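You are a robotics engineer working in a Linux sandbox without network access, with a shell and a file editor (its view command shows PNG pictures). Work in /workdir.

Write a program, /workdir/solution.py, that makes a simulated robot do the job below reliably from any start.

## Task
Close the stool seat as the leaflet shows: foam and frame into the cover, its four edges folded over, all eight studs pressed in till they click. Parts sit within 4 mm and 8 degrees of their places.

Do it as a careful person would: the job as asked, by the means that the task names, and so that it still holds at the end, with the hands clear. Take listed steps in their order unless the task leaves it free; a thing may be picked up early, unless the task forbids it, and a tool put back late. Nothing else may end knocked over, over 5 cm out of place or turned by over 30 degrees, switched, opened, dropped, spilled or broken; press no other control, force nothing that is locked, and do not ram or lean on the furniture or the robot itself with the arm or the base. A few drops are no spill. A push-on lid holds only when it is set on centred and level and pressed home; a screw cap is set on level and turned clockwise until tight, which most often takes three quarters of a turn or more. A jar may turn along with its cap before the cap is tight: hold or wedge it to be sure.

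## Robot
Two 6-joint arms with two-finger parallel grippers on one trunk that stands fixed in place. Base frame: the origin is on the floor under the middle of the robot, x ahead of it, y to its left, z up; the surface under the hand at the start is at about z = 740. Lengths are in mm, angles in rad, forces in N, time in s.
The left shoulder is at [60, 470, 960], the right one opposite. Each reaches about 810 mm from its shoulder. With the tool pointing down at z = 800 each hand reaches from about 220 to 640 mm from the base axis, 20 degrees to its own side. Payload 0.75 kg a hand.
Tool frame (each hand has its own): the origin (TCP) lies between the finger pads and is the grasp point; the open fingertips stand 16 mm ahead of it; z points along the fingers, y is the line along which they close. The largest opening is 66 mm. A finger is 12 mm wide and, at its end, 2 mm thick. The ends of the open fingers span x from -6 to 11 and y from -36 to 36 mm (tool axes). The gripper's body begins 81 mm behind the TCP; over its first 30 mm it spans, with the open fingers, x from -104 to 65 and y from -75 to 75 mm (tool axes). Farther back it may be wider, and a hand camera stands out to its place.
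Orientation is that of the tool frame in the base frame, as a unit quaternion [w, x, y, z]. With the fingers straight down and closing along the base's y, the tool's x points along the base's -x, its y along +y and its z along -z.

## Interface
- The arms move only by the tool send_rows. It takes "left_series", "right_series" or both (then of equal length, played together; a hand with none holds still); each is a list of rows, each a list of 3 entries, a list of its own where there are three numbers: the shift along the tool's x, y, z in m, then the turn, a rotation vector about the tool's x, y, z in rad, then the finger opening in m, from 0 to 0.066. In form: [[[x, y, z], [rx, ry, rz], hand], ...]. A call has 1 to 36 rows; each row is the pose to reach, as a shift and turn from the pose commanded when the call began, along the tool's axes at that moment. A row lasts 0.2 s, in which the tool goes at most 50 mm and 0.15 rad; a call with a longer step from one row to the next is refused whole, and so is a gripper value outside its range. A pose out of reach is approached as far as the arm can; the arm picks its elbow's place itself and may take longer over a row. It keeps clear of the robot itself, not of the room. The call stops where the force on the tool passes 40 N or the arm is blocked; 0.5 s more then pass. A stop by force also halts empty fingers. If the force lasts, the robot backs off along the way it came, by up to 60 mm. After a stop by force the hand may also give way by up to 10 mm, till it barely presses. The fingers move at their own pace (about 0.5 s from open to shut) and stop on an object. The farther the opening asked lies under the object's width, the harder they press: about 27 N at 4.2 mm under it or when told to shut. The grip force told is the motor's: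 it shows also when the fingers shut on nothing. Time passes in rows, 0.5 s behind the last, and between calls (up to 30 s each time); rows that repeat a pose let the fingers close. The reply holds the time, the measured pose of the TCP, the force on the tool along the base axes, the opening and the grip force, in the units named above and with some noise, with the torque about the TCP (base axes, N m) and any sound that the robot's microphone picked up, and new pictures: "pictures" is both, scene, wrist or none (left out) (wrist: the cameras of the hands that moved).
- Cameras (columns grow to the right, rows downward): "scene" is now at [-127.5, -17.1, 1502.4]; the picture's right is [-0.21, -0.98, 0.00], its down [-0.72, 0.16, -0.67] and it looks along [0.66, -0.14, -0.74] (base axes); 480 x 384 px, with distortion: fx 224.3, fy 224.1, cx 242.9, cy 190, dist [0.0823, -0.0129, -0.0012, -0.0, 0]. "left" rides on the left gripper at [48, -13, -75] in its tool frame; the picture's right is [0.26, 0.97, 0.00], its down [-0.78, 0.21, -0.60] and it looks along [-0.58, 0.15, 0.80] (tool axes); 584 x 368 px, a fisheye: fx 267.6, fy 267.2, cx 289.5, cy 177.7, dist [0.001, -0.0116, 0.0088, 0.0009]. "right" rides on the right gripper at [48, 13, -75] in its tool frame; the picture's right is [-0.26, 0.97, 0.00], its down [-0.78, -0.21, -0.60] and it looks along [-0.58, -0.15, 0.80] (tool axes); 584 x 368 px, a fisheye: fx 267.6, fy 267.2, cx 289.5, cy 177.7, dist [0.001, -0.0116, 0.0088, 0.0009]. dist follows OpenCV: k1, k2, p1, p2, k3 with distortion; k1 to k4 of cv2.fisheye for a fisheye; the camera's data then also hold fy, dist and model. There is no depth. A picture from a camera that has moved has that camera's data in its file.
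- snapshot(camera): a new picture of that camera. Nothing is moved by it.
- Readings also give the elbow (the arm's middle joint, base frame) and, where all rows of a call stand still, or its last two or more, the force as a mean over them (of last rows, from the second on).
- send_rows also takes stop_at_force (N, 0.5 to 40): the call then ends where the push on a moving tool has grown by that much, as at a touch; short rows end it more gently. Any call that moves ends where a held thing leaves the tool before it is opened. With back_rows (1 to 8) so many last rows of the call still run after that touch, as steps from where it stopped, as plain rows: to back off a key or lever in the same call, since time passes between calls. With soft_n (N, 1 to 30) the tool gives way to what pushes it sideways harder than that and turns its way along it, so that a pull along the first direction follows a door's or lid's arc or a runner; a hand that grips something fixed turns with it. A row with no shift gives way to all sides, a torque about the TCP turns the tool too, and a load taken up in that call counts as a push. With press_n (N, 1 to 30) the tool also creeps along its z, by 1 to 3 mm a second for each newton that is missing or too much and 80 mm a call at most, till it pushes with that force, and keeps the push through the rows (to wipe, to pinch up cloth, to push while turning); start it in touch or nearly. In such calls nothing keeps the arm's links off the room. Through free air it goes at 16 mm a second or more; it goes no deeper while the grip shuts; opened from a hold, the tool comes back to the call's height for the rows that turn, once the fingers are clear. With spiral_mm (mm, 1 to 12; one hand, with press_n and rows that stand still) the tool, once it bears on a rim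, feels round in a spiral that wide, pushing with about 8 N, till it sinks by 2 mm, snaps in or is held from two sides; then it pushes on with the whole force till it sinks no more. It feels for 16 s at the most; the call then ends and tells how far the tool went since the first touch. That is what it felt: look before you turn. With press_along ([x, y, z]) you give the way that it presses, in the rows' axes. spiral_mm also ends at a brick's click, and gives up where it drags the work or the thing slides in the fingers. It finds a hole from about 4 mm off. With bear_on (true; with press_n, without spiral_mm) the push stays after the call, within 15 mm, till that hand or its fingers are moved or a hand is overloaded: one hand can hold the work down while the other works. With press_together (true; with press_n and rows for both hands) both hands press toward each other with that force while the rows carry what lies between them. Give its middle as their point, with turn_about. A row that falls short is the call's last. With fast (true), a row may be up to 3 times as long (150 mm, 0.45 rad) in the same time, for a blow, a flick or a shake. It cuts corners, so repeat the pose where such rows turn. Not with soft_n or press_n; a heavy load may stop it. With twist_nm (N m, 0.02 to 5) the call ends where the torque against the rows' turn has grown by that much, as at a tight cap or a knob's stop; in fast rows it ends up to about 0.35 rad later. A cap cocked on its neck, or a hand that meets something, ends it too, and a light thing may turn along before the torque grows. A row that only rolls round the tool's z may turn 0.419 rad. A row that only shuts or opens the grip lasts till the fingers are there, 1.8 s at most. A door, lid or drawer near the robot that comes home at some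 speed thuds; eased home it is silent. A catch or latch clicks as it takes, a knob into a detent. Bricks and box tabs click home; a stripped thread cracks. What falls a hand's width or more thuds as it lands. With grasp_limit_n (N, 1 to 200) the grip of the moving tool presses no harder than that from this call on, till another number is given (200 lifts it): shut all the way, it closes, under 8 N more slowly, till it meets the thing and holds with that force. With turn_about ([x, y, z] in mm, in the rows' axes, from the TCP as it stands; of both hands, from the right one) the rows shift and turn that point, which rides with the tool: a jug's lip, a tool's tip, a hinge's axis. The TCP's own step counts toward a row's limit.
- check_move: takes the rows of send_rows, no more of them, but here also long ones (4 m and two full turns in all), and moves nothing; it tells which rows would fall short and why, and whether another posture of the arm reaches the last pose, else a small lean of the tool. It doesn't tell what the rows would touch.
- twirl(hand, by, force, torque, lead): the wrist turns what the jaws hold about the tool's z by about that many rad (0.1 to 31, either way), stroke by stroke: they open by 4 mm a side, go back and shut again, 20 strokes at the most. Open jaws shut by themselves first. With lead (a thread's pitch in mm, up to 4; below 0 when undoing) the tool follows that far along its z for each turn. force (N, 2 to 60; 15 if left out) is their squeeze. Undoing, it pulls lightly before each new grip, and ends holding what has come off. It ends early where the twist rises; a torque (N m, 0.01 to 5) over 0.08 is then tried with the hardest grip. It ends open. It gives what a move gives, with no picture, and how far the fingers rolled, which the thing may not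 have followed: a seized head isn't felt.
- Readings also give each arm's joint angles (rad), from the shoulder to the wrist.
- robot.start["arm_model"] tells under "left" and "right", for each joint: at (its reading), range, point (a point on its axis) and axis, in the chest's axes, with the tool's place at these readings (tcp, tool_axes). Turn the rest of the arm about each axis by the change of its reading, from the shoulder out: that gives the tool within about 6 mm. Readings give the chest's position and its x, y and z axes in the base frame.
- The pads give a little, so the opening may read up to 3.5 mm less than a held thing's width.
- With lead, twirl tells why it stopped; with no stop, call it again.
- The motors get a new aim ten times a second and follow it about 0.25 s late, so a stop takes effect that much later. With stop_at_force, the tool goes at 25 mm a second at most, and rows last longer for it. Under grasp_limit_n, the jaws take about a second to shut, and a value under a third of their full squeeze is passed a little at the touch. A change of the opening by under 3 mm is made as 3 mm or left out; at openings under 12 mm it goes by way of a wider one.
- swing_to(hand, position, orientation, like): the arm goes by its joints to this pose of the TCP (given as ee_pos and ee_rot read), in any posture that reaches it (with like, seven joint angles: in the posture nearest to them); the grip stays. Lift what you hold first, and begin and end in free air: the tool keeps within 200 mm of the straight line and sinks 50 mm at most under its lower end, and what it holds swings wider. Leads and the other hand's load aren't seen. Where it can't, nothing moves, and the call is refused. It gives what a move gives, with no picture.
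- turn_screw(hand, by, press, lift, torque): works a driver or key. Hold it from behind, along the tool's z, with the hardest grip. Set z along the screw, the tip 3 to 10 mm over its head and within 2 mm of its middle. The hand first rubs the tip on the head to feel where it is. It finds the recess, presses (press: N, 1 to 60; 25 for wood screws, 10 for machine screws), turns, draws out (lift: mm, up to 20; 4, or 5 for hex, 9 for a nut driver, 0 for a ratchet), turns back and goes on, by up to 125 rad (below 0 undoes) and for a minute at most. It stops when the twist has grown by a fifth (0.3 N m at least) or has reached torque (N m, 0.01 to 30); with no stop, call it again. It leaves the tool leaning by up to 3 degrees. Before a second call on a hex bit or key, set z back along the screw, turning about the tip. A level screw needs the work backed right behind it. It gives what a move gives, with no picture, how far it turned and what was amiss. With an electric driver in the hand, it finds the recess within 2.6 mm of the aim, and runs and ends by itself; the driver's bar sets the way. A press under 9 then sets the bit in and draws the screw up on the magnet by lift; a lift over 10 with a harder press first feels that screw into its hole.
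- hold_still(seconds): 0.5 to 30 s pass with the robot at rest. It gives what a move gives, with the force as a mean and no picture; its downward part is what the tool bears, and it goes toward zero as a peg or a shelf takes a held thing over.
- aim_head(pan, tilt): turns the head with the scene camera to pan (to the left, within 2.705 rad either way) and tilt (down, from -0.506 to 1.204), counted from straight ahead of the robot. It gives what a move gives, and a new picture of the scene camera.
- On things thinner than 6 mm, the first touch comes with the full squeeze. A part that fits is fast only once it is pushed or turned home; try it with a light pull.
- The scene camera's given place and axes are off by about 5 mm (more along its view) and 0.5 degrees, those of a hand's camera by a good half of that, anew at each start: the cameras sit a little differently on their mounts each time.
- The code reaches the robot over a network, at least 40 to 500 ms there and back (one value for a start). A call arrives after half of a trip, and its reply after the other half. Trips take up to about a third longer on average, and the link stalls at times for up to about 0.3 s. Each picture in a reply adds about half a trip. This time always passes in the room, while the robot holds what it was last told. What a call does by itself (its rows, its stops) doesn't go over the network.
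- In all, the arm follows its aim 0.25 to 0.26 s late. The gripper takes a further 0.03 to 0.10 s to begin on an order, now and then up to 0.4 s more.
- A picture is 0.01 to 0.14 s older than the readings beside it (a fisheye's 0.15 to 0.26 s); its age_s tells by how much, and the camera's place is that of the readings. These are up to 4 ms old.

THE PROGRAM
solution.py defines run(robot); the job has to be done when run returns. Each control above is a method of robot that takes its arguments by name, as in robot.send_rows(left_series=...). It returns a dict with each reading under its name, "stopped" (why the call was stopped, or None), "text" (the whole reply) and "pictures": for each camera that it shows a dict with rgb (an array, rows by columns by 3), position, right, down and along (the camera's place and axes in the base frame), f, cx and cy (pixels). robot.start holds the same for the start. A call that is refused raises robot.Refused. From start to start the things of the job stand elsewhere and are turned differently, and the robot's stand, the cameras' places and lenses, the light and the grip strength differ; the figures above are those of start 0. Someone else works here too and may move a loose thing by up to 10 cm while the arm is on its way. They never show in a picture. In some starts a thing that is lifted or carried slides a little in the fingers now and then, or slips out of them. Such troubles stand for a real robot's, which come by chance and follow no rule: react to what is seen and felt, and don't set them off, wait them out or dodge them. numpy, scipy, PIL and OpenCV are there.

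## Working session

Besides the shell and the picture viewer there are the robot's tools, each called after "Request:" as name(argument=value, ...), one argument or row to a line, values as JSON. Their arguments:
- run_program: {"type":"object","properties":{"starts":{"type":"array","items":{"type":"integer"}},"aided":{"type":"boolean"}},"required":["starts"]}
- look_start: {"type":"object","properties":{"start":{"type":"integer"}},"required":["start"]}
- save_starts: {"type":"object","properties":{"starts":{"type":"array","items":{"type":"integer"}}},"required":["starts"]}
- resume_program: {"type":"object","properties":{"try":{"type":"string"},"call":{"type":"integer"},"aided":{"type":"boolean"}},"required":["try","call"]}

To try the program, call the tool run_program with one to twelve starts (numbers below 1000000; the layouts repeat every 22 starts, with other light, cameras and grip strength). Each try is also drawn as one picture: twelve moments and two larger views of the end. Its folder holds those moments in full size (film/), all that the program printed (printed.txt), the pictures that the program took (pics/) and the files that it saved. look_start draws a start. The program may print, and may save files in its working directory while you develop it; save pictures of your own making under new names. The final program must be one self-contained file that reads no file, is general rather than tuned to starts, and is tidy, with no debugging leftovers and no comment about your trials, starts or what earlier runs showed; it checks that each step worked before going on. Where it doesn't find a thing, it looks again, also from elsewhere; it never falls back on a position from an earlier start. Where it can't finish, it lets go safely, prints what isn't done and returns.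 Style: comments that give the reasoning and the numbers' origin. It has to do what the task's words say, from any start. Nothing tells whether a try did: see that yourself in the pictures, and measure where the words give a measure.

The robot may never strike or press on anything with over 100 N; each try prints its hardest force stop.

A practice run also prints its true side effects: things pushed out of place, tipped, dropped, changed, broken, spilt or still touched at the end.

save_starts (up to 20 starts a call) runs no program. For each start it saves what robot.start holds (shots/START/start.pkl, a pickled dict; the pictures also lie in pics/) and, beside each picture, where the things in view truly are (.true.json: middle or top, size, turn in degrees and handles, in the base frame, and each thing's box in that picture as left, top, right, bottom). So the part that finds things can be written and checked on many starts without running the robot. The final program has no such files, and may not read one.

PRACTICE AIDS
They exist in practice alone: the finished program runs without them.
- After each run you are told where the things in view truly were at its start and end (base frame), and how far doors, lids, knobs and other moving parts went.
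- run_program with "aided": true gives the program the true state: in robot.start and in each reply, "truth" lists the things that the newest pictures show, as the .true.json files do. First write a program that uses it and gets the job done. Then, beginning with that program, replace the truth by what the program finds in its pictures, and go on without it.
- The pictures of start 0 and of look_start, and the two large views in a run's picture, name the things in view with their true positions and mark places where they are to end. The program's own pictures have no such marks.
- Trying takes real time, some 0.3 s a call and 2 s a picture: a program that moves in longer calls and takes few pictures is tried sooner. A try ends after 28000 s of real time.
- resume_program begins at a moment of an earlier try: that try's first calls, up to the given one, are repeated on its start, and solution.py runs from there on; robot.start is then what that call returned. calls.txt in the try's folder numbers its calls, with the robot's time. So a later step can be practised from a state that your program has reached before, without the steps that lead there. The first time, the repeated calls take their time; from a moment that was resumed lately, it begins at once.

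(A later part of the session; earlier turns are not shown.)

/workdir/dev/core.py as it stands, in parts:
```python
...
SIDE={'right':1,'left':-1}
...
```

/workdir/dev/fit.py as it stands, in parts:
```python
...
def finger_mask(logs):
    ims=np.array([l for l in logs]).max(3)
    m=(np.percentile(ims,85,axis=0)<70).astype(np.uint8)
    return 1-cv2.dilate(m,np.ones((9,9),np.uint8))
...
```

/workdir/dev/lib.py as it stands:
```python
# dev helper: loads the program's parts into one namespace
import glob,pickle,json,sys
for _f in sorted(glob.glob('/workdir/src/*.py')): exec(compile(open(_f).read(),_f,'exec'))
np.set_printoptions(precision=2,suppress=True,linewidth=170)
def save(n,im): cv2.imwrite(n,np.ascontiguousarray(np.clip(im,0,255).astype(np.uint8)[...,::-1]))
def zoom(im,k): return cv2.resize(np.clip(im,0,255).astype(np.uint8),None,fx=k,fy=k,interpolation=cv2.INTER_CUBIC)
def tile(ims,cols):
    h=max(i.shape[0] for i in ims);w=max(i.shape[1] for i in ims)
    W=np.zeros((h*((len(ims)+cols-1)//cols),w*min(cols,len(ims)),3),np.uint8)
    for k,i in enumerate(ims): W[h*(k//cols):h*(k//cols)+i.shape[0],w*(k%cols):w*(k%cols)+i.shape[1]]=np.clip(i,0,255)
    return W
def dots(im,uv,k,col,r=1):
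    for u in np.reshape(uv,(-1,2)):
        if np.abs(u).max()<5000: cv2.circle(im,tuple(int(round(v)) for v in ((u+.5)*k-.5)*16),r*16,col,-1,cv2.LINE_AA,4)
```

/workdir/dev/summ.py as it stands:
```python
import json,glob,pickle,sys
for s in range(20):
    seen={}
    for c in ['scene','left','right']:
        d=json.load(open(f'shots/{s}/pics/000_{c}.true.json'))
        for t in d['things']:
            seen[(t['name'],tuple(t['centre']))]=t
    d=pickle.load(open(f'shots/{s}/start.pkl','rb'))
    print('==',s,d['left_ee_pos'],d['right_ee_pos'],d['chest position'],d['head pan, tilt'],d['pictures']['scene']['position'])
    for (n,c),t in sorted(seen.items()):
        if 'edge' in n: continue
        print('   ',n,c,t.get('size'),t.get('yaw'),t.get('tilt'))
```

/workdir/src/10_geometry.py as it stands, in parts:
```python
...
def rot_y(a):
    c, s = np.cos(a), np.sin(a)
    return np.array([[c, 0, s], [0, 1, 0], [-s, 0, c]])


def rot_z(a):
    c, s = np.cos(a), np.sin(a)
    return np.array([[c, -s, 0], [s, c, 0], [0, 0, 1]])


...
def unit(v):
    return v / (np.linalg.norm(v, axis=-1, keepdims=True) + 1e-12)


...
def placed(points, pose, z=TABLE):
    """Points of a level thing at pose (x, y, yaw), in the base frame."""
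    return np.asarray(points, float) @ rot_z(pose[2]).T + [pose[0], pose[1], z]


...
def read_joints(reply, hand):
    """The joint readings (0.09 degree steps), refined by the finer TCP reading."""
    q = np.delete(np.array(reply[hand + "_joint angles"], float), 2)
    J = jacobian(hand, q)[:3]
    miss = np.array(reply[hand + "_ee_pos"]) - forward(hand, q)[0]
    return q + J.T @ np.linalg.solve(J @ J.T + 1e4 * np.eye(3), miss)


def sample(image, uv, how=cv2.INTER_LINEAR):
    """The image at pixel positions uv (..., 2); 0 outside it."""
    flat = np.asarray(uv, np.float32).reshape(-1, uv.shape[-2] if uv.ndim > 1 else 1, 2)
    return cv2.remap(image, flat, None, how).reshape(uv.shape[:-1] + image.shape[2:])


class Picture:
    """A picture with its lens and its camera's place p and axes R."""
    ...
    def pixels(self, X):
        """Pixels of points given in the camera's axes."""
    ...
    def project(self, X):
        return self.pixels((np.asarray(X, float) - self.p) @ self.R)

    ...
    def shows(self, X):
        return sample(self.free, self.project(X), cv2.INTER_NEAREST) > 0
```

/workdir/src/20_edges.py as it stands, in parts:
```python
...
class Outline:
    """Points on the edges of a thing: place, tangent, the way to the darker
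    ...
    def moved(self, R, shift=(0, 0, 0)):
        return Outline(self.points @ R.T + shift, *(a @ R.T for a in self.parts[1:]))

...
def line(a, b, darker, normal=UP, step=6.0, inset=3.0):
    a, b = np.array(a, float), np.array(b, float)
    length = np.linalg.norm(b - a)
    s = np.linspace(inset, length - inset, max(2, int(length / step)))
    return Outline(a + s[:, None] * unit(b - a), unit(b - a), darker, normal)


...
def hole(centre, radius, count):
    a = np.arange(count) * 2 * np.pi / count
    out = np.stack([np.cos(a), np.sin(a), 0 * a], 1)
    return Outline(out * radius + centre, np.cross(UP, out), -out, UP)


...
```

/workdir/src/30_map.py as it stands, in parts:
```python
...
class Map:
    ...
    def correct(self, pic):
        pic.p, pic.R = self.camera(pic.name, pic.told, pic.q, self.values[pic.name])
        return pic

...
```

View /workdir/start0/pics/000_scene.png

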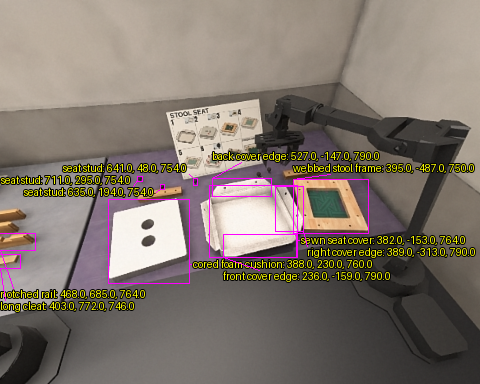

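```bash
cd /workdir && python dev/summ.py; ls view runs/003_start3 runs/003_start3/pics
```

```text
== 0 [370.7, 653.3, 939.9] [425.9, -249.2, 998.1] [-0.0, -0.1, 959.9] [-0.211, 0.834] [-127.5  -17.1 1502.4]
    cored foam cushion (388.0, 230.0, 760.0) [270.0, 240.0, 40.0] 6.0 0
    long cleat (403.0, 772.0, 746.0) [236.0, 24.0, 12.0] -90.0 0
    notched rail (468.0, 685.0, 764.0) [117.0, 16.0, 48.0] -90.0 0
    seat stud (533.0, 244.0, 754.0) [20.0, 20.0, 28.0] 105.0 180
    seat stud (622.0, -252.0, 754.0) [20.0, 20.0, 28.0] 161.0 0
    seat stud (635.0, 194.0, 754.0) [20.0, 20.0, 28.0] 98.0 0
    seat stud (641.0, 48.0, 754.0) [20.0, 20.0, 28.0] -8.0 0
    seat stud (643.0, -310.0, 754.0) [20.0, 20.0, 28.0] 178.0 0
    seat stud (688.0, -388.0, 754.0) [20.0, 20.0, 28.0] 44.0 0
    seat stud (711.0, 295.0, 754.0) [20.0, 20.0, 28.0] 6.0 0
    seat stud (735.0, -474.0, 754.0) [20.0, 20.0, 28.0] -68.0 0
    sewn seat cover (382.0, -153.0, 764.0) [284.0, 254.0, 49.0] -88.0 0
    webbed stool frame (395.0, -487.0, 750.0) [272.0, 242.0, 20.0] -13.0 0
== 1 [346.9, 72.5, 1002.4] [357.6, -216.3, 1038.9] [0.0, 0.1, 960.1] [-0.122, 0.745] [-121.9  -10.4 1510. ]
    cored foam cushion (391.0, 292.0, 760.0) [270.0, 240.0, 40.0] -1.0 0
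    seat stud (564.0, 260.0, 754.0) [20.0, 20.0, 28.0] -17.0 0
    seat stud (580.0, -196.0, 754.0) [20.0, 20.0, 28.0] -95.0 0
    seat stud (640.0, 139.0, 754.0) [20.0, 20.0, 28.0] 67.0 0
    seat stud (698.0, -532.0, 754.0) [20.0, 20.0, 28.0] -106.0 0
    seat stud (713.0, -410.0, 754.0) [20.0, 20.0, 28.0] 43.0 0
    sewn seat cover (418.0, -10.0, 764.0) [284.0, 254.0, 49.0] -86.0 0
    stud block (596.0, -360.0, 752.0) [180.0, 40.0, 24.0] -90.0 0
    stud block (596.0, 300.0, 752.0) [180.0, 40.0, 24.0] -90.0 0
    webbed stool frame (410.0, -327.0, 750.0) [272.0, 242.0, 20.0] -2.0 0
== 2 [350.1, 55.6, 1002.0] [316.0, -160.5, 1063.3] [0.2, 0.2, 959.9] [0.003, 0.92] [-1.3050e+02  3.0000e-01  1.4957e+03]
    cored foam cushion (342.0, 335.0, 760.0) [270.0, 240.0, 40.0] 4.0 0
    seat stud (485.0, -509.0, 754.0) [20.0, 20.0, 28.0] -170.0 0
    seat stud (533.0, 174.0, 754.0) [20.0, 20.0, 28.0] 135.0 0
    seat stud (585.0, 94.0, 754.0) [20.0, 20.0, 28.0] 151.0 0
    seat stud (597.0, -220.0, 754.0) [20.0, 20.0, 28.0] 54.0 0
    seat stud (609.0, -174.0, 754.0) [20.0, 20.0, 28.0] 101.0 0
    seat stud (641.0, 206.0, 754.0) [20.0, 20.0, 28.0] 112.0 0
    seat stud (739.0, -346.0, 754.0) [20.0, 20.0, 28.0] -21.0 0
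    sewn seat cover (402.0, -26.0, 764.0) [284.0, 254.0, 49.0] -97.0 0
    stud block (546.0, -360.0, 752.0) [180.0, 40.0, 24.0] -90.0 0
    stud block (546.0, 300.0, 752.0) [180.0, 40.0, 24.0] -90.0 0
    webbed stool frame (351.0, -339.0, 750.0) [272.0, 242.0, 20.0] -8.0 0
== 3 [373.5, 654.4, 1038.6] [357.7, -216.0, 1050.9] [0.2, 0.0, 959.9] [-0.171, 1.009] [-137.1  -12.1 1489.1]
    cored foam cushion (360.0, 262.0, 760.0) [270.0, 240.0, 40.0] -4.0 0
    long cleat (353.0, 872.0, 746.0) [236.0, 24.0, 12.0] -90.0 0
    notched rail (418.0, 785.0, 764.0) [117.0, 16.0, 48.0] -90.0 0
    seat stud (554.0, 158.0, 754.0) [20.0, 20.0, 28.0] -42.0 0
    seat stud (606.0, -290.0, 754.0) [20.0, 20.0, 28.0] -31.0 0
    seat stud (613.0, 215.0, 754.0) [20.0, 20.0, 28.0] -160.0 0
    seat stud (614.0, 292.0, 754.0) [20.0, 20.0, 28.0] -133.0 0
    seat stud (621.0, -356.0, 754.0) [20.0, 20.0, 28.0] -108.0 0
    seat stud (689.0, 220.0, 754.0) [20.0, 20.0, 28.0] -39.0 0
    seat stud (692.0, -342.0, 754.0) [20.0, 20.0, 28.0] 0.0 0
    sewn seat cover (394.0, -57.0, 764.0) [284.0, 254.0, 49.0] -101.0 0
    stud block (546.0, -360.0, 752.0) [180.0, 40.0, 24.0] -90.0 0
    webbed stool frame (344.0, -415.0, 750.0) [272.0, 242.0, 20.0] -2.0 0
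== 4 [361.3, 670.2, 971.8] [363.1, -207.2, 1043.1] [-0.1, -0.1, 960.0] [-0.117, 0.972] [-134.1   -8.4 1491.8]
    cored foam cushion (357.0, 266.0, 760.0) [270.0, 240.0, 40.0] -6.0 0
    long cleat (353.0, 872.0, 746.0) [236.0, 24.0, 12.0] -90.0 0
    notched rail (418.0, 785.0, 764.0) [117.0, 16.0, 48.0] -90.0 0
    seat stud (472.0, -290.0, 754.0) [20.0, 20.0, 28.0] -70.0 0
    seat stud (580.0, -234.0, 754.0) [20.0, 20.0, 28.0] 90.0 0
    seat stud (616.0, -396.0, 754.0) [20.0, 20.0, 28.0] 83.0 0
    seat stud (672.0, 202.0, 754.0) [20.0, 20.0, 28.0] -21.0 0
    seat stud (710.0, 252.0, 754.0) [20.0, 20.0, 28.0] 4.0 0
    seat stud (745.0, 297.0, 754.0) [20.0, 20.0, 28.0] -15.0 0
    sewn seat cover (393.0, -56.0, 764.0) [284.0, 254.0, 49.0] -82.0 0
    stud block (546.0, -360.0, 752.0) [180.0, 40.0, 24.0] -90.0 0
    webbed stool frame (344.0, -467.0, 750.0) [272.0, 242.0, 20.0] 174.0 0
== 5 [346.4, 74.3, 976.4] [401.1, -291.8, 995.4] [-0.1, -0.1, 960.1] [-0.175, 0.937] [-132.6  -13.  1494.4]
    cored foam cushion (358.0, 252.0, 760.0) [270.0, 240.0, 40.0] 1.0 0
    seat stud (419.0, 413.0, 754.0) [20.0, 20.0, 28.0] -101.0 0
    seat stud (505.0, 193.0, 754.0) [20.0, 20.0, 28.0] 175.0 180
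    seat stud (546.0, 142.0, 754.0) [20.0, 20.0, 28.0] -169.0 0
    seat stud (603.0, -203.0, 754.0) [20.0, 20.0, 28.0] -97.0 0
    seat stud (612.0, -363.0, 754.0) [20.0, 20.0, 28.0] 164.0 0
    seat stud (616.0, 126.0, 754.0) [20.0, 20.0, 28.0] 36.0 0
    seat stud (691.0, -310.0, 754.0) [20.0, 20.0, 28.0] -27.0 0
    sewn seat cover (395.0, -44.0, 764.0) [284.0, 254.0, 49.0] -87.0 0
    stud block (546.0, -360.0, 752.0) [180.0, 40.0, 24.0] -90.0 0
    stud block (564.0, 286.0, 752.0) [180.0, 40.0, 24.0] -85.0 0
    webbed stool frame (350.0, -344.0, 750.0) [272.0, 242.0, 20.0] -5.0 0
== 6 [353.6, 12.8, 979.9] [441.0, -373.1, 1042.0] [-0.0, -0.0, 960.0] [-0.119, 0.946] [-132.5   -8.8 1493.7]
    cored foam cushion (352.0, 225.0, 760.0) [270.0, 240.0, 40.0] 5.0 0
    seat stud (555.0, 129.0, 754.0) [20.0, 20.0, 28.0] 94.0 0
    seat stud (571.0, -146.0, 754.0) [20.0, 20.0, 28.0] 77.0 0
    seat stud (580.0, -302.0, 754.0) [20.0, 20.0, 28.0] 74.0 0
    seat stud (604.0, -395.0, 754.0) [20.0, 20.0, 28.0] -162.0 180
    seat stud (605.0, 276.0, 754.0) [20.0, 20.0, 28.0] -161.0 0
    seat stud (625.0, -399.0, 754.0) [20.0, 20.0, 28.0] 81.0 0
    seat stud (728.0, 268.0, 754.0) [20.0, 20.0, 28.0] 87.0 0
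    sewn seat cover (378.0, -67.0, 764.0) [284.0, 254.0, 49.0] -91.0 0
    stud block (545.0, -429.0, 752.0) [180.0, 40.0, 24.0] -78.0 0
    stud block (546.0, 250.0, 752.0) [180.0, 40.0, 24.0] -90.0 0
    webbed stool frame (326.0, -389.0, 750.0) [272.0, 242.0, 20.0] -3.0 0
== 7 [345.5, 76.0, 982.9] [387.9, -224.7, 994.3] [-0.1, 0.0, 959.9] [0.026, 1.086] [-141.2    1.7 1483.9]
    cored foam cushion (339.0, 360.0, 760.0) [270.0, 240.0, 40.0] 172.0 0
    seat stud (424.0, -225.0, 754.0) [20.0, 20.0, 28.0] -23.0 0
    seat stud (594.0, -175.0, 754.0) [20.0, 20.0, 28.0] 155.0 0
    seat stud (598.0, 219.0, 754.0) [20.0, 20.0, 28.0] -80.0 0
    seat stud (614.0, 283.0, 754.0) [20.0, 20.0, 28.0] -157.0 0
    seat stud (617.0, -333.0, 754.0) [20.0, 20.0, 28.0] 146.0 180
    seat stud (643.0, -380.0, 754.0) [20.0, 20.0, 28.0] -162.0 0
    sewn seat cover (376.0, 13.0, 764.0) [284.0, 254.0, 49.0] -95.0 0
    stud block (546.0, 300.0, 752.0) [180.0, 40.0, 24.0] -90.0 0
    stud block (556.0, -370.0, 752.0) [180.0, 40.0, 24.0] -87.0 0
    webbed stool frame (332.0, -383.0, 750.0) [272.0, 242.0, 20.0] 2.0 0
== 8 [368.4, 664.1, 1049.2] [365.2, -202.8, 1019.3] [0.2, -0.1, 959.9] [-0.14, 0.92] [-131.1  -10.7 1495.7]
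    cored foam cushion (387.0, 305.0, 760.0) [270.0, 240.0, 40.0] 7.0 0
    long cleat (403.0, 872.0, 746.0) [236.0, 24.0, 12.0] -90.0 0
    notched rail (468.0, 785.0, 764.0) [117.0, 16.0, 48.0] -90.0 0
    seat stud (533.0, -395.0, 750.0) [20.0, 20.0, 28.0] 88.0 90
    seat stud (639.0, -414.0, 754.0) [20.0, 20.0, 28.0] -101.0 0
    seat stud (643.0, -177.0, 754.0) [20.0, 20.0, 28.0] -118.0 0
    seat stud (721.0, 304.0, 754.0) [20.0, 20.0, 28.0] -158.0 0
    seat stud (750.0, -403.0, 754.0) [20.0, 20.0, 28.0] 82.0 0
    sewn seat cover (461.0, -52.0, 764.0) [284.0, 254.0, 49.0] -89.0 0
    stud block (577.0, -386.0, 752.0) [180.0, 40.0, 24.0] -97.0 0
    webbed stool frame (377.0, -413.0, 750.0) [272.0, 242.0, 20.0] -2.0 0
== 9 [399.4, 122.1, 956.7] [368.7, -198.1, 983.8] [-0.0, -0.1, 960.1] [-0.014, 1.047] [-1.3860e+02 -1.0000e+00  1.4864e+03]
    cored foam cushion (376.0, 300.0, 760.0) [270.0, 240.0, 40.0] 1.0 0
    seat stud (572.0, 327.0, 762.0) [20.0, 20.0, 28.0] 86.0 3
    seat stud (584.0, -280.0, 754.0) [20.0, 20.0, 28.0] 27.0 0
    seat stud (601.0, 9.0, 754.0) [20.0, 20.0, 28.0] -119.0 0
    seat stud (637.0, -47.0, 754.0) [20.0, 20.0, 28.0] -14.0 0
    seat stud (654.0, 384.0, 754.0) [20.0, 20.0, 28.0] 97.0 0
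    seat stud (658.0, -346.0, 754.0) [20.0, 20.0, 28.0] -41.0 0
    seat stud (725.0, 311.0, 754.0) [20.0, 20.0, 28.0] -6.0 0
    sewn seat cover (395.0, -94.0, 764.0) [284.0, 254.0, 49.0] -93.0 0
    stud block (596.0, -410.0, 752.0) [180.0, 40.0, 24.0] -90.0 0
    stud block (596.0, 250.0, 752.0) [180.0, 40.0, 24.0] -90.0 0
    webbed stool frame (410.0, -427.0, 750.0) [272.0, 242.0, 20.0] 1.0 0
== 10 [382.5, 169.7, 980.7] [363.8, -206.2, 1011.6] [0.1, -0.0, 959.9] [-0.066, 0.796] [-123.9   -5.4 1505.6]
    cored foam cushion (338.0, 346.0, 760.0) [270.0, 240.0, 40.0] -5.0 0
    leaflet (747.0, 10.0, 873.0) [420.0, 193.0, 265.0] -91.0 0
    seat stud (493.0, 167.0, 754.0) [20.0, 20.0, 28.0] 109.0 0
    seat stud (579.0, -133.0, 754.0) [20.0, 20.0, 28.0] 109.0 0
    seat stud (611.0, -210.0, 754.0) [20.0, 20.0, 28.0] 163.0 0
    seat stud (637.0, 295.0, 754.0) [20.0, 20.0, 28.0] 166.0 0
    seat stud (651.0, 337.0, 754.0) [20.0, 20.0, 28.0] -11.0 0
    seat stud (658.0, -322.0, 754.0) [20.0, 20.0, 28.0] -25.0 0
    sewn seat cover (376.0, -21.0, 764.0) [284.0, 254.0, 49.0] -87.0 0
    stud block (546.0, -360.0, 752.0) [180.0, 40.0, 24.0] -90.0 0
    stud block (546.0, 300.0, 752.0) [180.0, 40.0, 24.0] -90.0 0
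    webbed stool frame (338.0, -387.0, 750.0) [272.0, 242.0, 20.0] -4.0 0
== 11 [374.4, 647.8, 965.6] [386.1, -344.8, 988.7] [0.1, -0.1, 959.9] [0.014, 1.016] [-1.3650e+02  9.0000e-01  1.4886e+03]
    cored foam cushion (403.0, 260.0, 760.0) [270.0, 240.0, 40.0] 8.0 0
    leaflet (691.0, -75.0, 873.0) [420.0, 193.0, 265.0] -92.0 0
    long cleat (403.0, 822.0, 746.0) [236.0, 24.0, 12.0] -90.0 0
    notched rail (468.0, 735.0, 764.0) [117.0, 16.0, 48.0] -90.0 0
    seat stud (637.0, -559.0, 754.0) [20.0, 20.0, 28.0] -135.0 0
    seat stud (675.0, -368.0, 754.0) [20.0, 20.0, 28.0] 46.0 0
    seat stud (695.0, -549.0, 754.0) [20.0, 20.0, 28.0] -50.0 0
    seat stud (738.0, 324.0, 754.0) [20.0, 20.0, 28.0] -102.0 0
    seat stud (749.0, -329.0, 754.0) [20.0, 20.0, 28.0] -42.0 0
    sewn seat cover (378.0, -65.0, 764.0) [284.0, 254.0, 49.0] -92.0 0
    stud block (596.0, -410.0, 752.0) [180.0, 40.0, 24.0] -90.0 0
    webbed stool frame (403.0, -382.0, 750.0) [272.0, 242.0, 20.0] -2.0 0
== 12 [372.0, 656.9, 1037.6] [344.6, -237.2, 1028.9] [0.0, 0.1, 959.9] [-0.014, 0.979] [-1.3410e+02 -1.0000e+00  1.4914e+03]
    cored foam cushion (379.0, 298.0, 760.0) [270.0, 240.0, 40.0] 100.0 0
    long cleat (403.0, 822.0, 746.0) [236.0, 24.0, 12.0] -90.0 0
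    notched rail (468.0, 735.0, 764.0) [117.0, 16.0, 48.0] -90.0 0
    seat stud (615.0, 387.0, 754.0) [20.0, 20.0, 28.0] 119.0 0
    seat stud (646.0, -411.0, 754.0) [20.0, 20.0, 28.0] -98.0 0
    seat stud (659.0, -471.0, 754.0) [20.0, 20.0, 28.0] 36.0 0
    seat stud (713.0, -420.0, 754.0) [20.0, 20.0, 28.0] 82.0 0
    seat stud (774.0, -322.0, 754.0) [20.0, 20.0, 28.0] 87.0 0
    sewn seat cover (420.0, -38.0, 764.0) [284.0, 254.0, 49.0] 101.0 0
    stud block (596.0, -410.0, 752.0) [180.0, 40.0, 24.0] -90.0 0
    webbed stool frame (385.0, -383.0, 750.0) [272.0, 242.0, 20.0] 6.0 0
== 13 [327.0, 137.1, 997.1] [367.5, -199.3, 1020.0] [0.0, 0.1, 960.1] [-0.101, 1.025] [-137.3   -7.1 1488.1]
    cored foam cushion (350.0, 349.0, 760.0) [270.0, 240.0, 40.0] 5.0 0
    seat stud (444.0, -503.0, 754.0) [20.0, 20.0, 28.0] -151.0 0
    seat stud (555.0, -214.0, 754.0) [20.0, 20.0, 28.0] -75.0 0
    seat stud (557.0, 160.0, 754.0) [20.0, 20.0, 28.0] 128.0 0
    seat stud (629.0, -308.0, 754.0) [20.0, 20.0, 28.0] 122.0 0
    seat stud (670.0, -375.0, 754.0) [20.0, 20.0, 28.0] -61.0 0
    seat stud (676.0, 377.0, 754.0) [20.0, 20.0, 28.0] -17.0 0
    seat stud (682.0, 250.0, 754.0) [20.0, 20.0, 28.0] -131.0 0
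    sewn seat cover (364.0, 16.0, 764.0) [284.0, 254.0, 49.0] -90.0 0
    stud block (546.0, -360.0, 752.0) [180.0, 40.0, 24.0] -90.0 0
    stud block (546.0, 300.0, 752.0) [180.0, 40.0, 24.0] -90.0 0
    webbed stool frame (365.0, -323.0, 750.0) [272.0, 242.0, 20.0] -2.0 0
== 14 [346.6, 72.1, 1013.2] [381.0, -252.8, 984.2] [0.0, 0.0, 960.0] [-0.093, 0.932] [-131.5   -7.  1494.8]
    cored foam cushion (362.0, 359.0, 760.0) [270.0, 240.0, 40.0] -7.0 0
    seat stud (505.0, -201.0, 754.0) [20.0, 20.0, 28.0] -27.0 0
    seat stud (588.0, 136.0, 754.0) [20.0, 20.0, 28.0] -154.0 0
    seat stud (610.0, 261.0, 754.0) [20.0, 20.0, 28.0] 48.0 0
    seat stud (699.0, -370.0, 754.0) [20.0, 20.0, 28.0] -91.0 0
    sewn seat cover (389.0, -16.0, 764.0) [284.0, 254.0, 49.0] -84.0 0
    stud block (546.0, -360.0, 752.0) [180.0, 40.0, 24.0] -90.0 0
    stud block (546.0, 300.0, 752.0) [180.0, 40.0, 24.0] -90.0 0
    webbed stool frame (335.0, -348.0, 750.0) [272.0, 242.0, 20.0] -3.0 0
== 15 [283.5, 61.4, 1073.0] [377.8, -268.5, 1014.8] [0.1, -0.1, 960.2] [0.03, 1.021] [-136.8    2.2 1488.3]
    cored foam cushion (357.0, 315.0, 760.0) [270.0, 240.0, 40.0] 89.0 0
    leaflet (748.0, -98.0, 873.0) [420.0, 193.0, 265.0] -85.0 0
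    seat stud (519.0, 317.0, 762.0) [20.0, 20.0, 28.0] 18.0 1
    seat stud (592.0, -22.0, 754.0) [20.0, 20.0, 28.0] 3.0 0
    seat stud (593.0, 389.0, 754.0) [20.0, 20.0, 28.0] 105.0 0
    seat stud (599.0, -124.0, 754.0) [20.0, 20.0, 28.0] 7.0 0
    seat stud (671.0, 228.0, 754.0) [20.0, 20.0, 28.0] 83.0 0
    seat stud (699.0, -440.0, 754.0) [20.0, 20.0, 28.0] 5.0 0
    seat stud (726.0, 245.0, 754.0) [20.0, 20.0, 28.0] -38.0 0
    sewn seat cover (376.0, -30.0, 764.0) [284.0, 254.0, 49.0] -94.0 0
    stud block (546.0, -360.0, 752.0) [180.0, 40.0, 24.0] -90.0 0
    webbed stool frame (341.0, -367.0, 750.0) [272.0, 242.0, 20.0] 6.0 0
== 16 [374.4, 647.2, 944.9] [357.2, -218.1, 1072.8] [0.1, 0.1, 960.0] [-0.065, 0.84] [-126.1   -5.1 1502. ]
    cored foam cushion (393.0, 264.0, 760.0) [270.0, 240.0, 40.0] -10.0 0
    long cleat (403.0, 822.0, 746.0) [236.0, 24.0, 12.0] -90.0 0
    notched rail (468.0, 735.0, 764.0) [117.0, 16.0, 48.0] -90.0 0
    seat stud (648.0, -202.0, 754.0) [20.0, 20.0, 28.0] -116.0 0
    seat stud (736.0, -414.0, 754.0) [20.0, 20.0, 28.0] 89.0 0
    seat stud (786.0, -364.0, 754.0) [20.0, 20.0, 28.0] -153.0 0
    sewn seat cover (376.0, -111.0, 764.0) [284.0, 254.0, 49.0] -96.0 0
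    stud block (596.0, -410.0, 752.0) [180.0, 40.0, 24.0] -90.0 0
    webbed stool frame (384.0, -453.0, 750.0) [272.0, 242.0, 20.0] 3.0 0
== 17 [376.6, 649.2, 1036.5] [330.0, -256.9, 1086.3] [0.1, -0.1, 959.9] [-0.115, 0.874] [-128.3   -9.1 1499.2]
    cored foam cushion (376.0, 311.0, 760.0) [270.0, 240.0, 40.0] -1.0 0
    long cleat (403.0, 822.0, 746.0) [236.0, 24.0, 12.0] -90.0 0
    notched rail (468.0, 735.0, 764.0) [117.0, 16.0, 48.0] -90.0 0
    seat stud (532.0, 281.0, 754.0) [20.0, 20.0, 28.0] 28.0 180
    seat stud (579.0, -253.0, 754.0) [20.0, 20.0, 28.0] -41.0 0
    seat stud (594.0, -541.0, 754.0) [20.0, 20.0, 28.0] 13.0 0
    seat stud (596.0, -39.0, 754.0) [20.0, 20.0, 28.0] 89.0 0
    seat stud (681.0, -281.0, 754.0) [20.0, 20.0, 28.0] 63.0 0
    seat stud (749.0, -305.0, 754.0) [20.0, 20.0, 28.0] 87.0 0
    sewn seat cover (393.0, -86.0, 764.0) [284.0, 254.0, 49.0] -93.0 0
    stud block (596.0, -410.0, 752.0) [180.0, 40.0, 24.0] -90.0 0
    webbed stool frame (399.0, -381.0, 750.0) [272.0, 242.0, 20.0] -4.0 0
== 18 [348.4, 66.1, 1020.3] [355.8, -220.2, 1048.4] [-0.1, -0.0, 960.0] [-0.038, 0.904] [-129.6   -3.  1496.9]
    cored foam cushion (361.0, 351.0, 760.0) [270.0, 240.0, 40.0] 2.0 0
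    seat stud (421.0, 183.0, 754.0) [20.0, 20.0, 28.0] 140.0 0
    seat stud (495.0, 190.0, 754.0) [20.0, 20.0, 28.0] 13.0 0
    seat stud (519.0, -237.0, 754.0) [20.0, 20.0, 28.0] 46.0 0
    seat stud (612.0, 186.0, 754.0) [20.0, 20.0, 28.0] -65.0 0
    seat stud (645.0, -454.0, 754.0) [20.0, 20.0, 28.0] 35.0 0
    seat stud (652.0, -375.0, 754.0) [20.0, 20.0, 28.0] -142.0 0
    seat stud (673.0, 202.0, 754.0) [20.0, 20.0, 28.0] 88.0 0
    seat stud (709.0, -472.0, 754.0) [20.0, 20.0, 28.0] 165.0 0
    sewn seat cover (371.0, -11.0, 764.0) [284.0, 254.0, 49.0] -95.0 0
    stud block (546.0, -360.0, 752.0) [180.0, 40.0, 24.0] -90.0 0
    webbed stool frame (331.0, -330.0, 750.0) [272.0, 242.0, 20.0] -5.0 0
== 19 [281.7, 69.2, 1063.0] [359.8, -213.4, 1007.0] [-0.1, 0.1, 960.1] [-0.002, 0.801] [-1.2400e+02 -1.0000e-01  1.5053e+03]
    cored foam cushion (386.0, 315.0, 760.0) [270.0, 240.0, 40.0] 6.0 0
    seat stud (572.0, -187.0, 754.0) [20.0, 20.0, 28.0] -25.0 0
    seat stud (594.0, -143.0, 754.0) [20.0, 20.0, 28.0] -81.0 0
    seat stud (594.0, 190.0, 754.0) [20.0, 20.0, 28.0] -132.0 0
    seat stud (595.0, 210.0, 754.0) [20.0, 20.0, 28.0] -169.0 180
    seat stud (695.0, -337.0, 754.0) [20.0, 20.0, 28.0] 34.0 0
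    seat stud (719.0, 290.0, 754.0) [20.0, 20.0, 28.0] 99.0 0
    seat stud (778.0, -376.0, 754.0) [20.0, 20.0, 28.0] -76.0 0
    sewn seat cover (394.0, -64.0, 764.0) [284.0, 254.0, 49.0] -92.0 0
    stud block (596.0, -360.0, 752.0) [180.0, 40.0, 24.0] -90.0 0
    webbed stool frame (381.0, -400.0, 750.0) [272.0, 242.0, 20.0] -1.0 0
runs/003_start3:
calls.txt
film
film.png
log.pkl
pics
printed.txt
solution.py

runs/003_start3/pics:
000_left.json
000_left.png
000_right.json
000_right.png
000_scene.json
000_scene.png
002_right.json
002_right.png
002_scene.json
002_scene.png
004_right.json
004_right.png
004_scene.json
004_scene.png
006_right.json
006_right.png
006_scene.json
006_scene.png
008_right.json
008_right.png
008_scene.json
008_scene.png
010_right.json
010_right.png
010_scene.json
010_scene.png
012_right.json
012_right.png
012_scene.json
012_scene.png
014_right.json
014_right.png
014_scene.json
014_scene.png
016_right.json
016_right.png
016_scene.json
016_scene.png
018_right.json
018_right.png
018_scene.json
018_scene.png
020_left.json
020_left.png
020_scene.json
020_scene.png
022_left.json
022_left.png
022_scene.json
022_scene.png
024_left.json
024_left.png
024_scene.json
024_scene.png

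view:
a.png
b.png
rights.png
scenes0.png
scenes1.png
top_left.png
top_right.png
```

```bash
cd /workdir && cat > dev/t12.py <<'E'
import sys; sys.path.insert(0,'/workdir/dev')
from lib import *
maps=pickle.load(open('dev/maps.pkl','rb'))
s=7
log=pickle.load(open(f'runs/006_start{s}/log.pkl','rb')); M=Map(pickle.load(open(f'shots/{s}/start.pkl','rb')))
M.values,M.seats=maps[s]
ims=[]
for r in log:
    if r['tag']=='sewn seat cover':
        h=r['h']; pic=Picture(h,r['pictures'][h]); pic.q=read_joints(r,h); M.correct(pic); ims.append(pic.rgb); print(h,pic.p)
save('view/a.png',tile(ims[:12],3))
E
python dev/t12.py
```

```text
right [226.71  51.75 963.63]
right [308.66 -97.9  989.77]
right [ 400.48 -207.05 1045.82]
right [ 273.38  -56.63 1082.57]
right [ 465.75 -133.35  977.58]
right [ 221.21  -34.97 1110.9 ]
right [312.48  70.8  990.4 ]
right [ 385.82 -141.79 1076.61]
left [ 345.44  -28.37 1076.01]
left [ 365.68  146.66 1099.58]
left [ 474.58   75.96 1060.35]
left [ 438.64  165.74 1056.25]
left [ 345.78   23.   1026.67]
left [ 317.43   95.47 1040.36]
```

View /workdir/view/a.png

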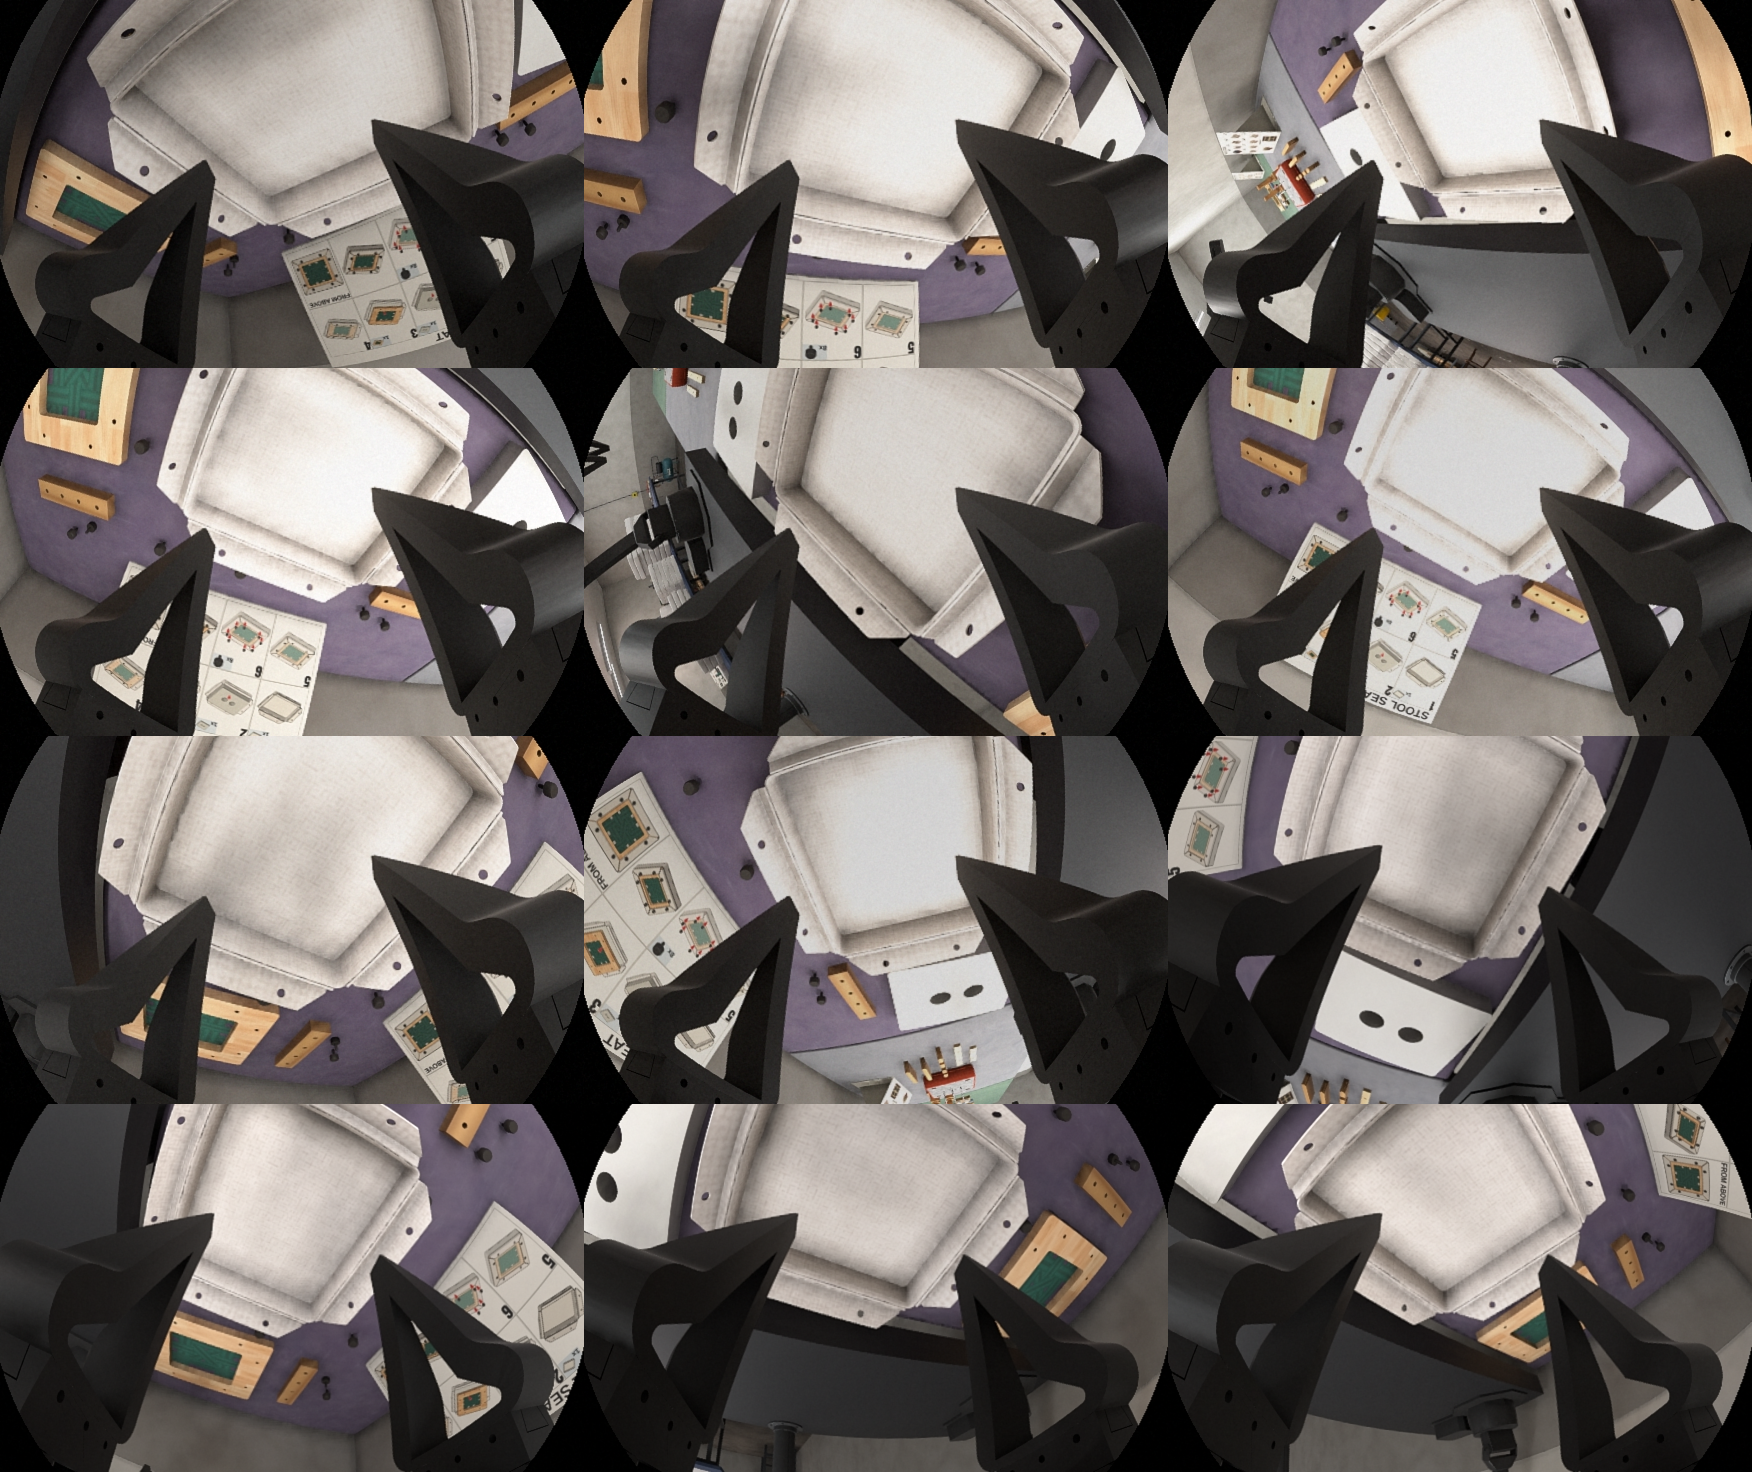

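```bash
cd /workdir && cat > dev/t12.py <<'E'
import sys; sys.path.insert(0,'/workdir/dev')
from lib import *
from fit import finger_mask
maps=pickle.load(open('dev/maps.pkl','rb'))
def load(s):
    log=pickle.load(open(f'runs/006_start{s}/log.pkl','rb')); M=Map(pickle.load(open(f'shots/{s}/start.pkl','rb')))
    M.values,M.seats=maps[s]; pics=[]
    masks={h:finger_mask([r['pictures'][h]['rgb'] for r in log if r['h']==h and r['tag'] not in('gap','shape')]) for h in SIDE}
    for r in log:
        if r['tag']=='sewn seat cover':
            h=r['h']; pic=Picture(h,r['pictures'][h]); pic.q=read_joints(r,h); pic.free=masks[h]; M.correct(pic); pics.append(pic)
    return pics
def flap(k,a,t,h,th):
    piv=(141,126)[k%2]
    return np.stack([piv-(a*np.cos(th)-h*np.sin(th)),t+0*a,49+a*np.sin(th)+h*np.cos(th)],-1)@rot_z(k*np.pi/2).T
if __name__=='__main__':
  pics=load(7); pose=np.array([376,13,-95*DEG]); ims=[]
  A,T=np.meshgrid(np.arange(60,-20,-.4),np.arange(-160,160,.4),indexing='ij')
  for k in range(4):
    sc=[]
    for pic in pics:
        X=placed(flap(k,A,T,15,132*DEG),pose); sc.append((pic.shows(X).mean()/np.linalg.norm(X[100,400]-pic.p)**.3,sample(pic.rgb,pic.project(X),cv2.INTER_CUBIC)))
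    for _,im in sorted(sc,key=lambda x:-x[0])[:3]:
        im=im.clip(0,255).astype(np.uint8).copy()
        for a in range(-20,61,10): cv2.line(im,(0,int((60-a)/.4)),(12 if a else 40,int((60-a)/.4)),(255,0,0),1)
        for t in range(-160,160,10): cv2.line(im,(int((t+160)/.4),0),(int((t+160)/.4),8 if t%50 else 20),(255,0,0),1)
        ims.append(im)
  save('view/a.png',tile(ims,2))
E
python dev/t12.py
```

```text
(no output)
```

View /workdir/view/a.png

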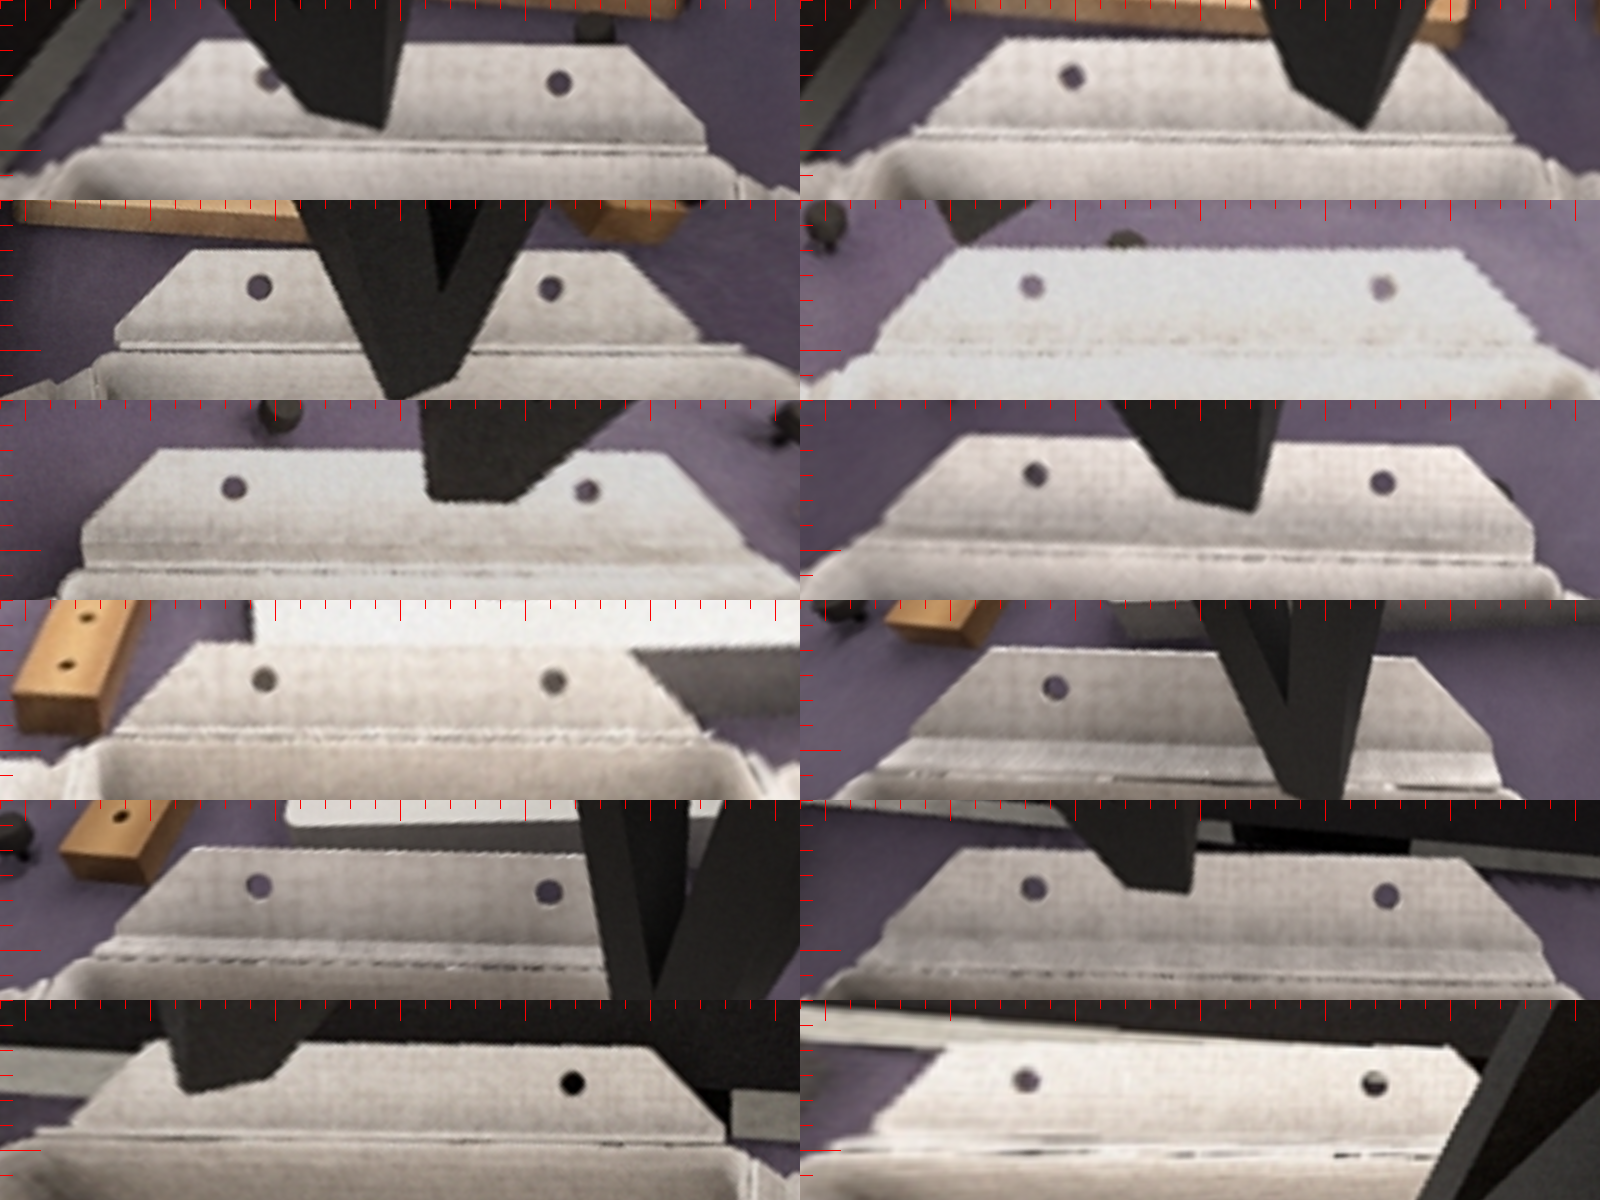

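```bash
cd /workdir && cat > dev/t13.py <<'E'
import sys; sys.path.insert(0,'/workdir/dev')
from t12 import *
def cover(P):
    atip,ah,h,th,hl0,hl1,r=P; th=th*DEG; out=None
    for k in range(4):
        hl=(hl0,hl1)[k%2]; ty=(58,70)[k%2]; piv=(141,126)[k%2]
        # closed flap: x=-a
        ol=line([-atip,-hl,h],[-atip,hl,h],[-1,0,0],-UP)
        for s in (1,-1):
            ol=ol+line([-atip,s*hl,h],[-atip+26,s*(hl+26),h],[-.7,.7*s,0],-UP,step=4)
            o=hole([-ah,s*ty,h],r,10); ol=ol+Outline(o.points,o.tangents,o.darker,-UP)
        ol=ol.moved(rot_y(th),[piv,0,49]).moved(rot_z(k*np.pi/2))
        out=ol if out is None else out+ol
    return out
P=np.array([40,25,15,132,85.5,100.5,5.])
data=[]
for s,pose in ((7,[376,13,-95]),(3,[394,-57,-101])):
    pose=np.array(pose)*[1,1,DEG]
    for pic in load(s):
        ol=cover(P)
        R0=pic.R.T@rot_z(pose[2]); t0=pic.R.T@(np.r_[pose[:2],TABLE]-pic.p)
        f=Fit(pic,lambda x: ol.moved(rot(x[3:]*1*DEG)@R0,t0+x[:3]*3),6,(8,5,3,2,2))
        print(s,pic.name,f.count,f.share,f.x*[3,3,3,1,1,1])
        data.append((pic,R0,t0,f))
def res(z):
    ol=cover(z[:7]); out=[]
    for i,(pic,R0,t0,f) in enumerate(data):
        x=z[7+7*i:14+7*i]; X=ol.points@(rot(x[3:6]*DEG)@R0).T+t0+x[:3]*3
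        out.append((((pic.pixels(X)-f.uv)*f.across).sum(1)+.3*x[6])[f.good]/.3); out.append(x*[4,4,4,4,4,4,1])
    return np.concatenate(out)
n=len(cover(P).points)
line0=line
def line(a,b,darker,normal=UP,step=6.0,inset=3.0):
    a,b=np.array(a,float),np.array(b,float); L=np.linalg.norm(b-a); cnt=9 if step==4 else (28 if L<186 else 33)
    s=np.linspace(inset,L-inset,cnt); return Outline(a+s[:,None]*unit(b-a),unit(b-a),darker,normal)
print(n,len(cover(P).points))
z=np.concatenate([P]+[np.r_[f.x,0] for *_,f in data])
r=least_squares(res,z,loss='soft_l1',max_nfev=8); print(r.x[:7],np.sqrt(np.diag(np.linalg.inv(r.jac.T@r.jac)))[:7],r.fun.std(),r.x[7:].reshape(-1,7)[:,6].mean())
E
python dev/t13.py
```

```text
7 right 140 0.8805031446540881 [ 2.03 -0.07 -2.52  0.08  0.22 -0.09]
7 right 131 0.891156462585034 [ 2.79  0.15 -1.31  0.06  0.31 -0.3 ]
7 right 140 0.7070707070707071 [-0.49  2.48 -0.28 -0.24  0.   -0.51]
7 right 154 0.9390243902439024 [ 1.71  0.31 -1.52 -0.12  0.3  -0.4 ]
7 right 107 0.7985074626865671 [-3.06  0.29  0.18 -0.04 -0.24 -0.65]
7 right 183 0.953125 [ 1.52  0.35 -1.26 -0.47  0.46 -0.3 ]
7 right 134 0.9925925925925926 [-0.44 -0.8  -2.43  0.24  0.5  -0.28]
7 right 167 0.9766081871345029 [ 1.95  1.89  0.1   0.26  0.58 -0.33]
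7 left 133 0.9637681159420289 [-2.22 -0.5  -3.07  0.45  0.28 -1.26]
7 left 176 0.9565217391304348 [ 1.79  2.75 -0.62 -0.34  0.71 -1.08]
7 left 148 0.9548387096774194 [ 1.31  0.24 -3.12  0.05  1.27 -0.67]
7 left 150 0.9554140127388535 [ 4.    0.34 -2.45 -0.19  0.73 -0.75]
7 left 121 0.9307692307692308 [-3.11  0.26 -2.29  0.58  0.64 -1.46]
7 left 125 0.8865248226950354 [-4.65  1.28 -1.36 -0.14 -0.09 -1.46]
3 right 119 0.7168674698795181 [ 0.35  2.   -0.39 -0.36  0.33 -0.4 ]
3 right 116 0.7785234899328859 [ 1.08  0.69 -2.06  0.44  0.41 -0.35]
3 right 119 0.815068493150685 [ 0.69 -0.64 -2.16  0.2   0.55 -0.55]
3 right 127 0.675531914893617 [ 0.16  2.24 -0.12 -0.5   0.27 -0.41]
3 right 149 0.9612903225806452 [-1.39  0.5  -2.33  0.64 -0.16 -0.82]
3 right 144 0.8888888888888888 [ 0.46  0.07 -2.04  0.05  0.54 -0.5 ]
3 right 108 0.782608695652174 [-1.1   0.38 -1.96  0.35  0.16 -0.64]
3 right 81 0.574468085106383 [-0.78  2.63  1.51 -0.29 -0.26 -0.74]
3 left 119 0.7933333333333333 [-3.35 -1.81 -0.79  0.6   0.23  0.24]
3 left 135 0.7941176470588235 [-0.03 -4.54 -3.66  0.33  0.    0.26]
3 left 145 0.847953216374269 [ 3.   -2.6  -0.55 -0.06  0.19  0.51]
3 left 139 0.896774193548387 [-2.98 -0.68  0.1   0.74 -0.02  0.28]
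3 left 132 0.8741721854304636 [-2.58 -1.08 -0.82  0.47 -0.61  0.  ]
3 left 106 0.8091603053435115 [ 1.57  0.65  0.4  -0.22  0.51  0.24]
274 274
[ 41.49  26.39  13.85 133.98  84.72  99.78   4.86] [0.18 0.17 0.2  0.19 0.06 0.05 0.06] 0.7673688493032412 0.33789514031209616
```

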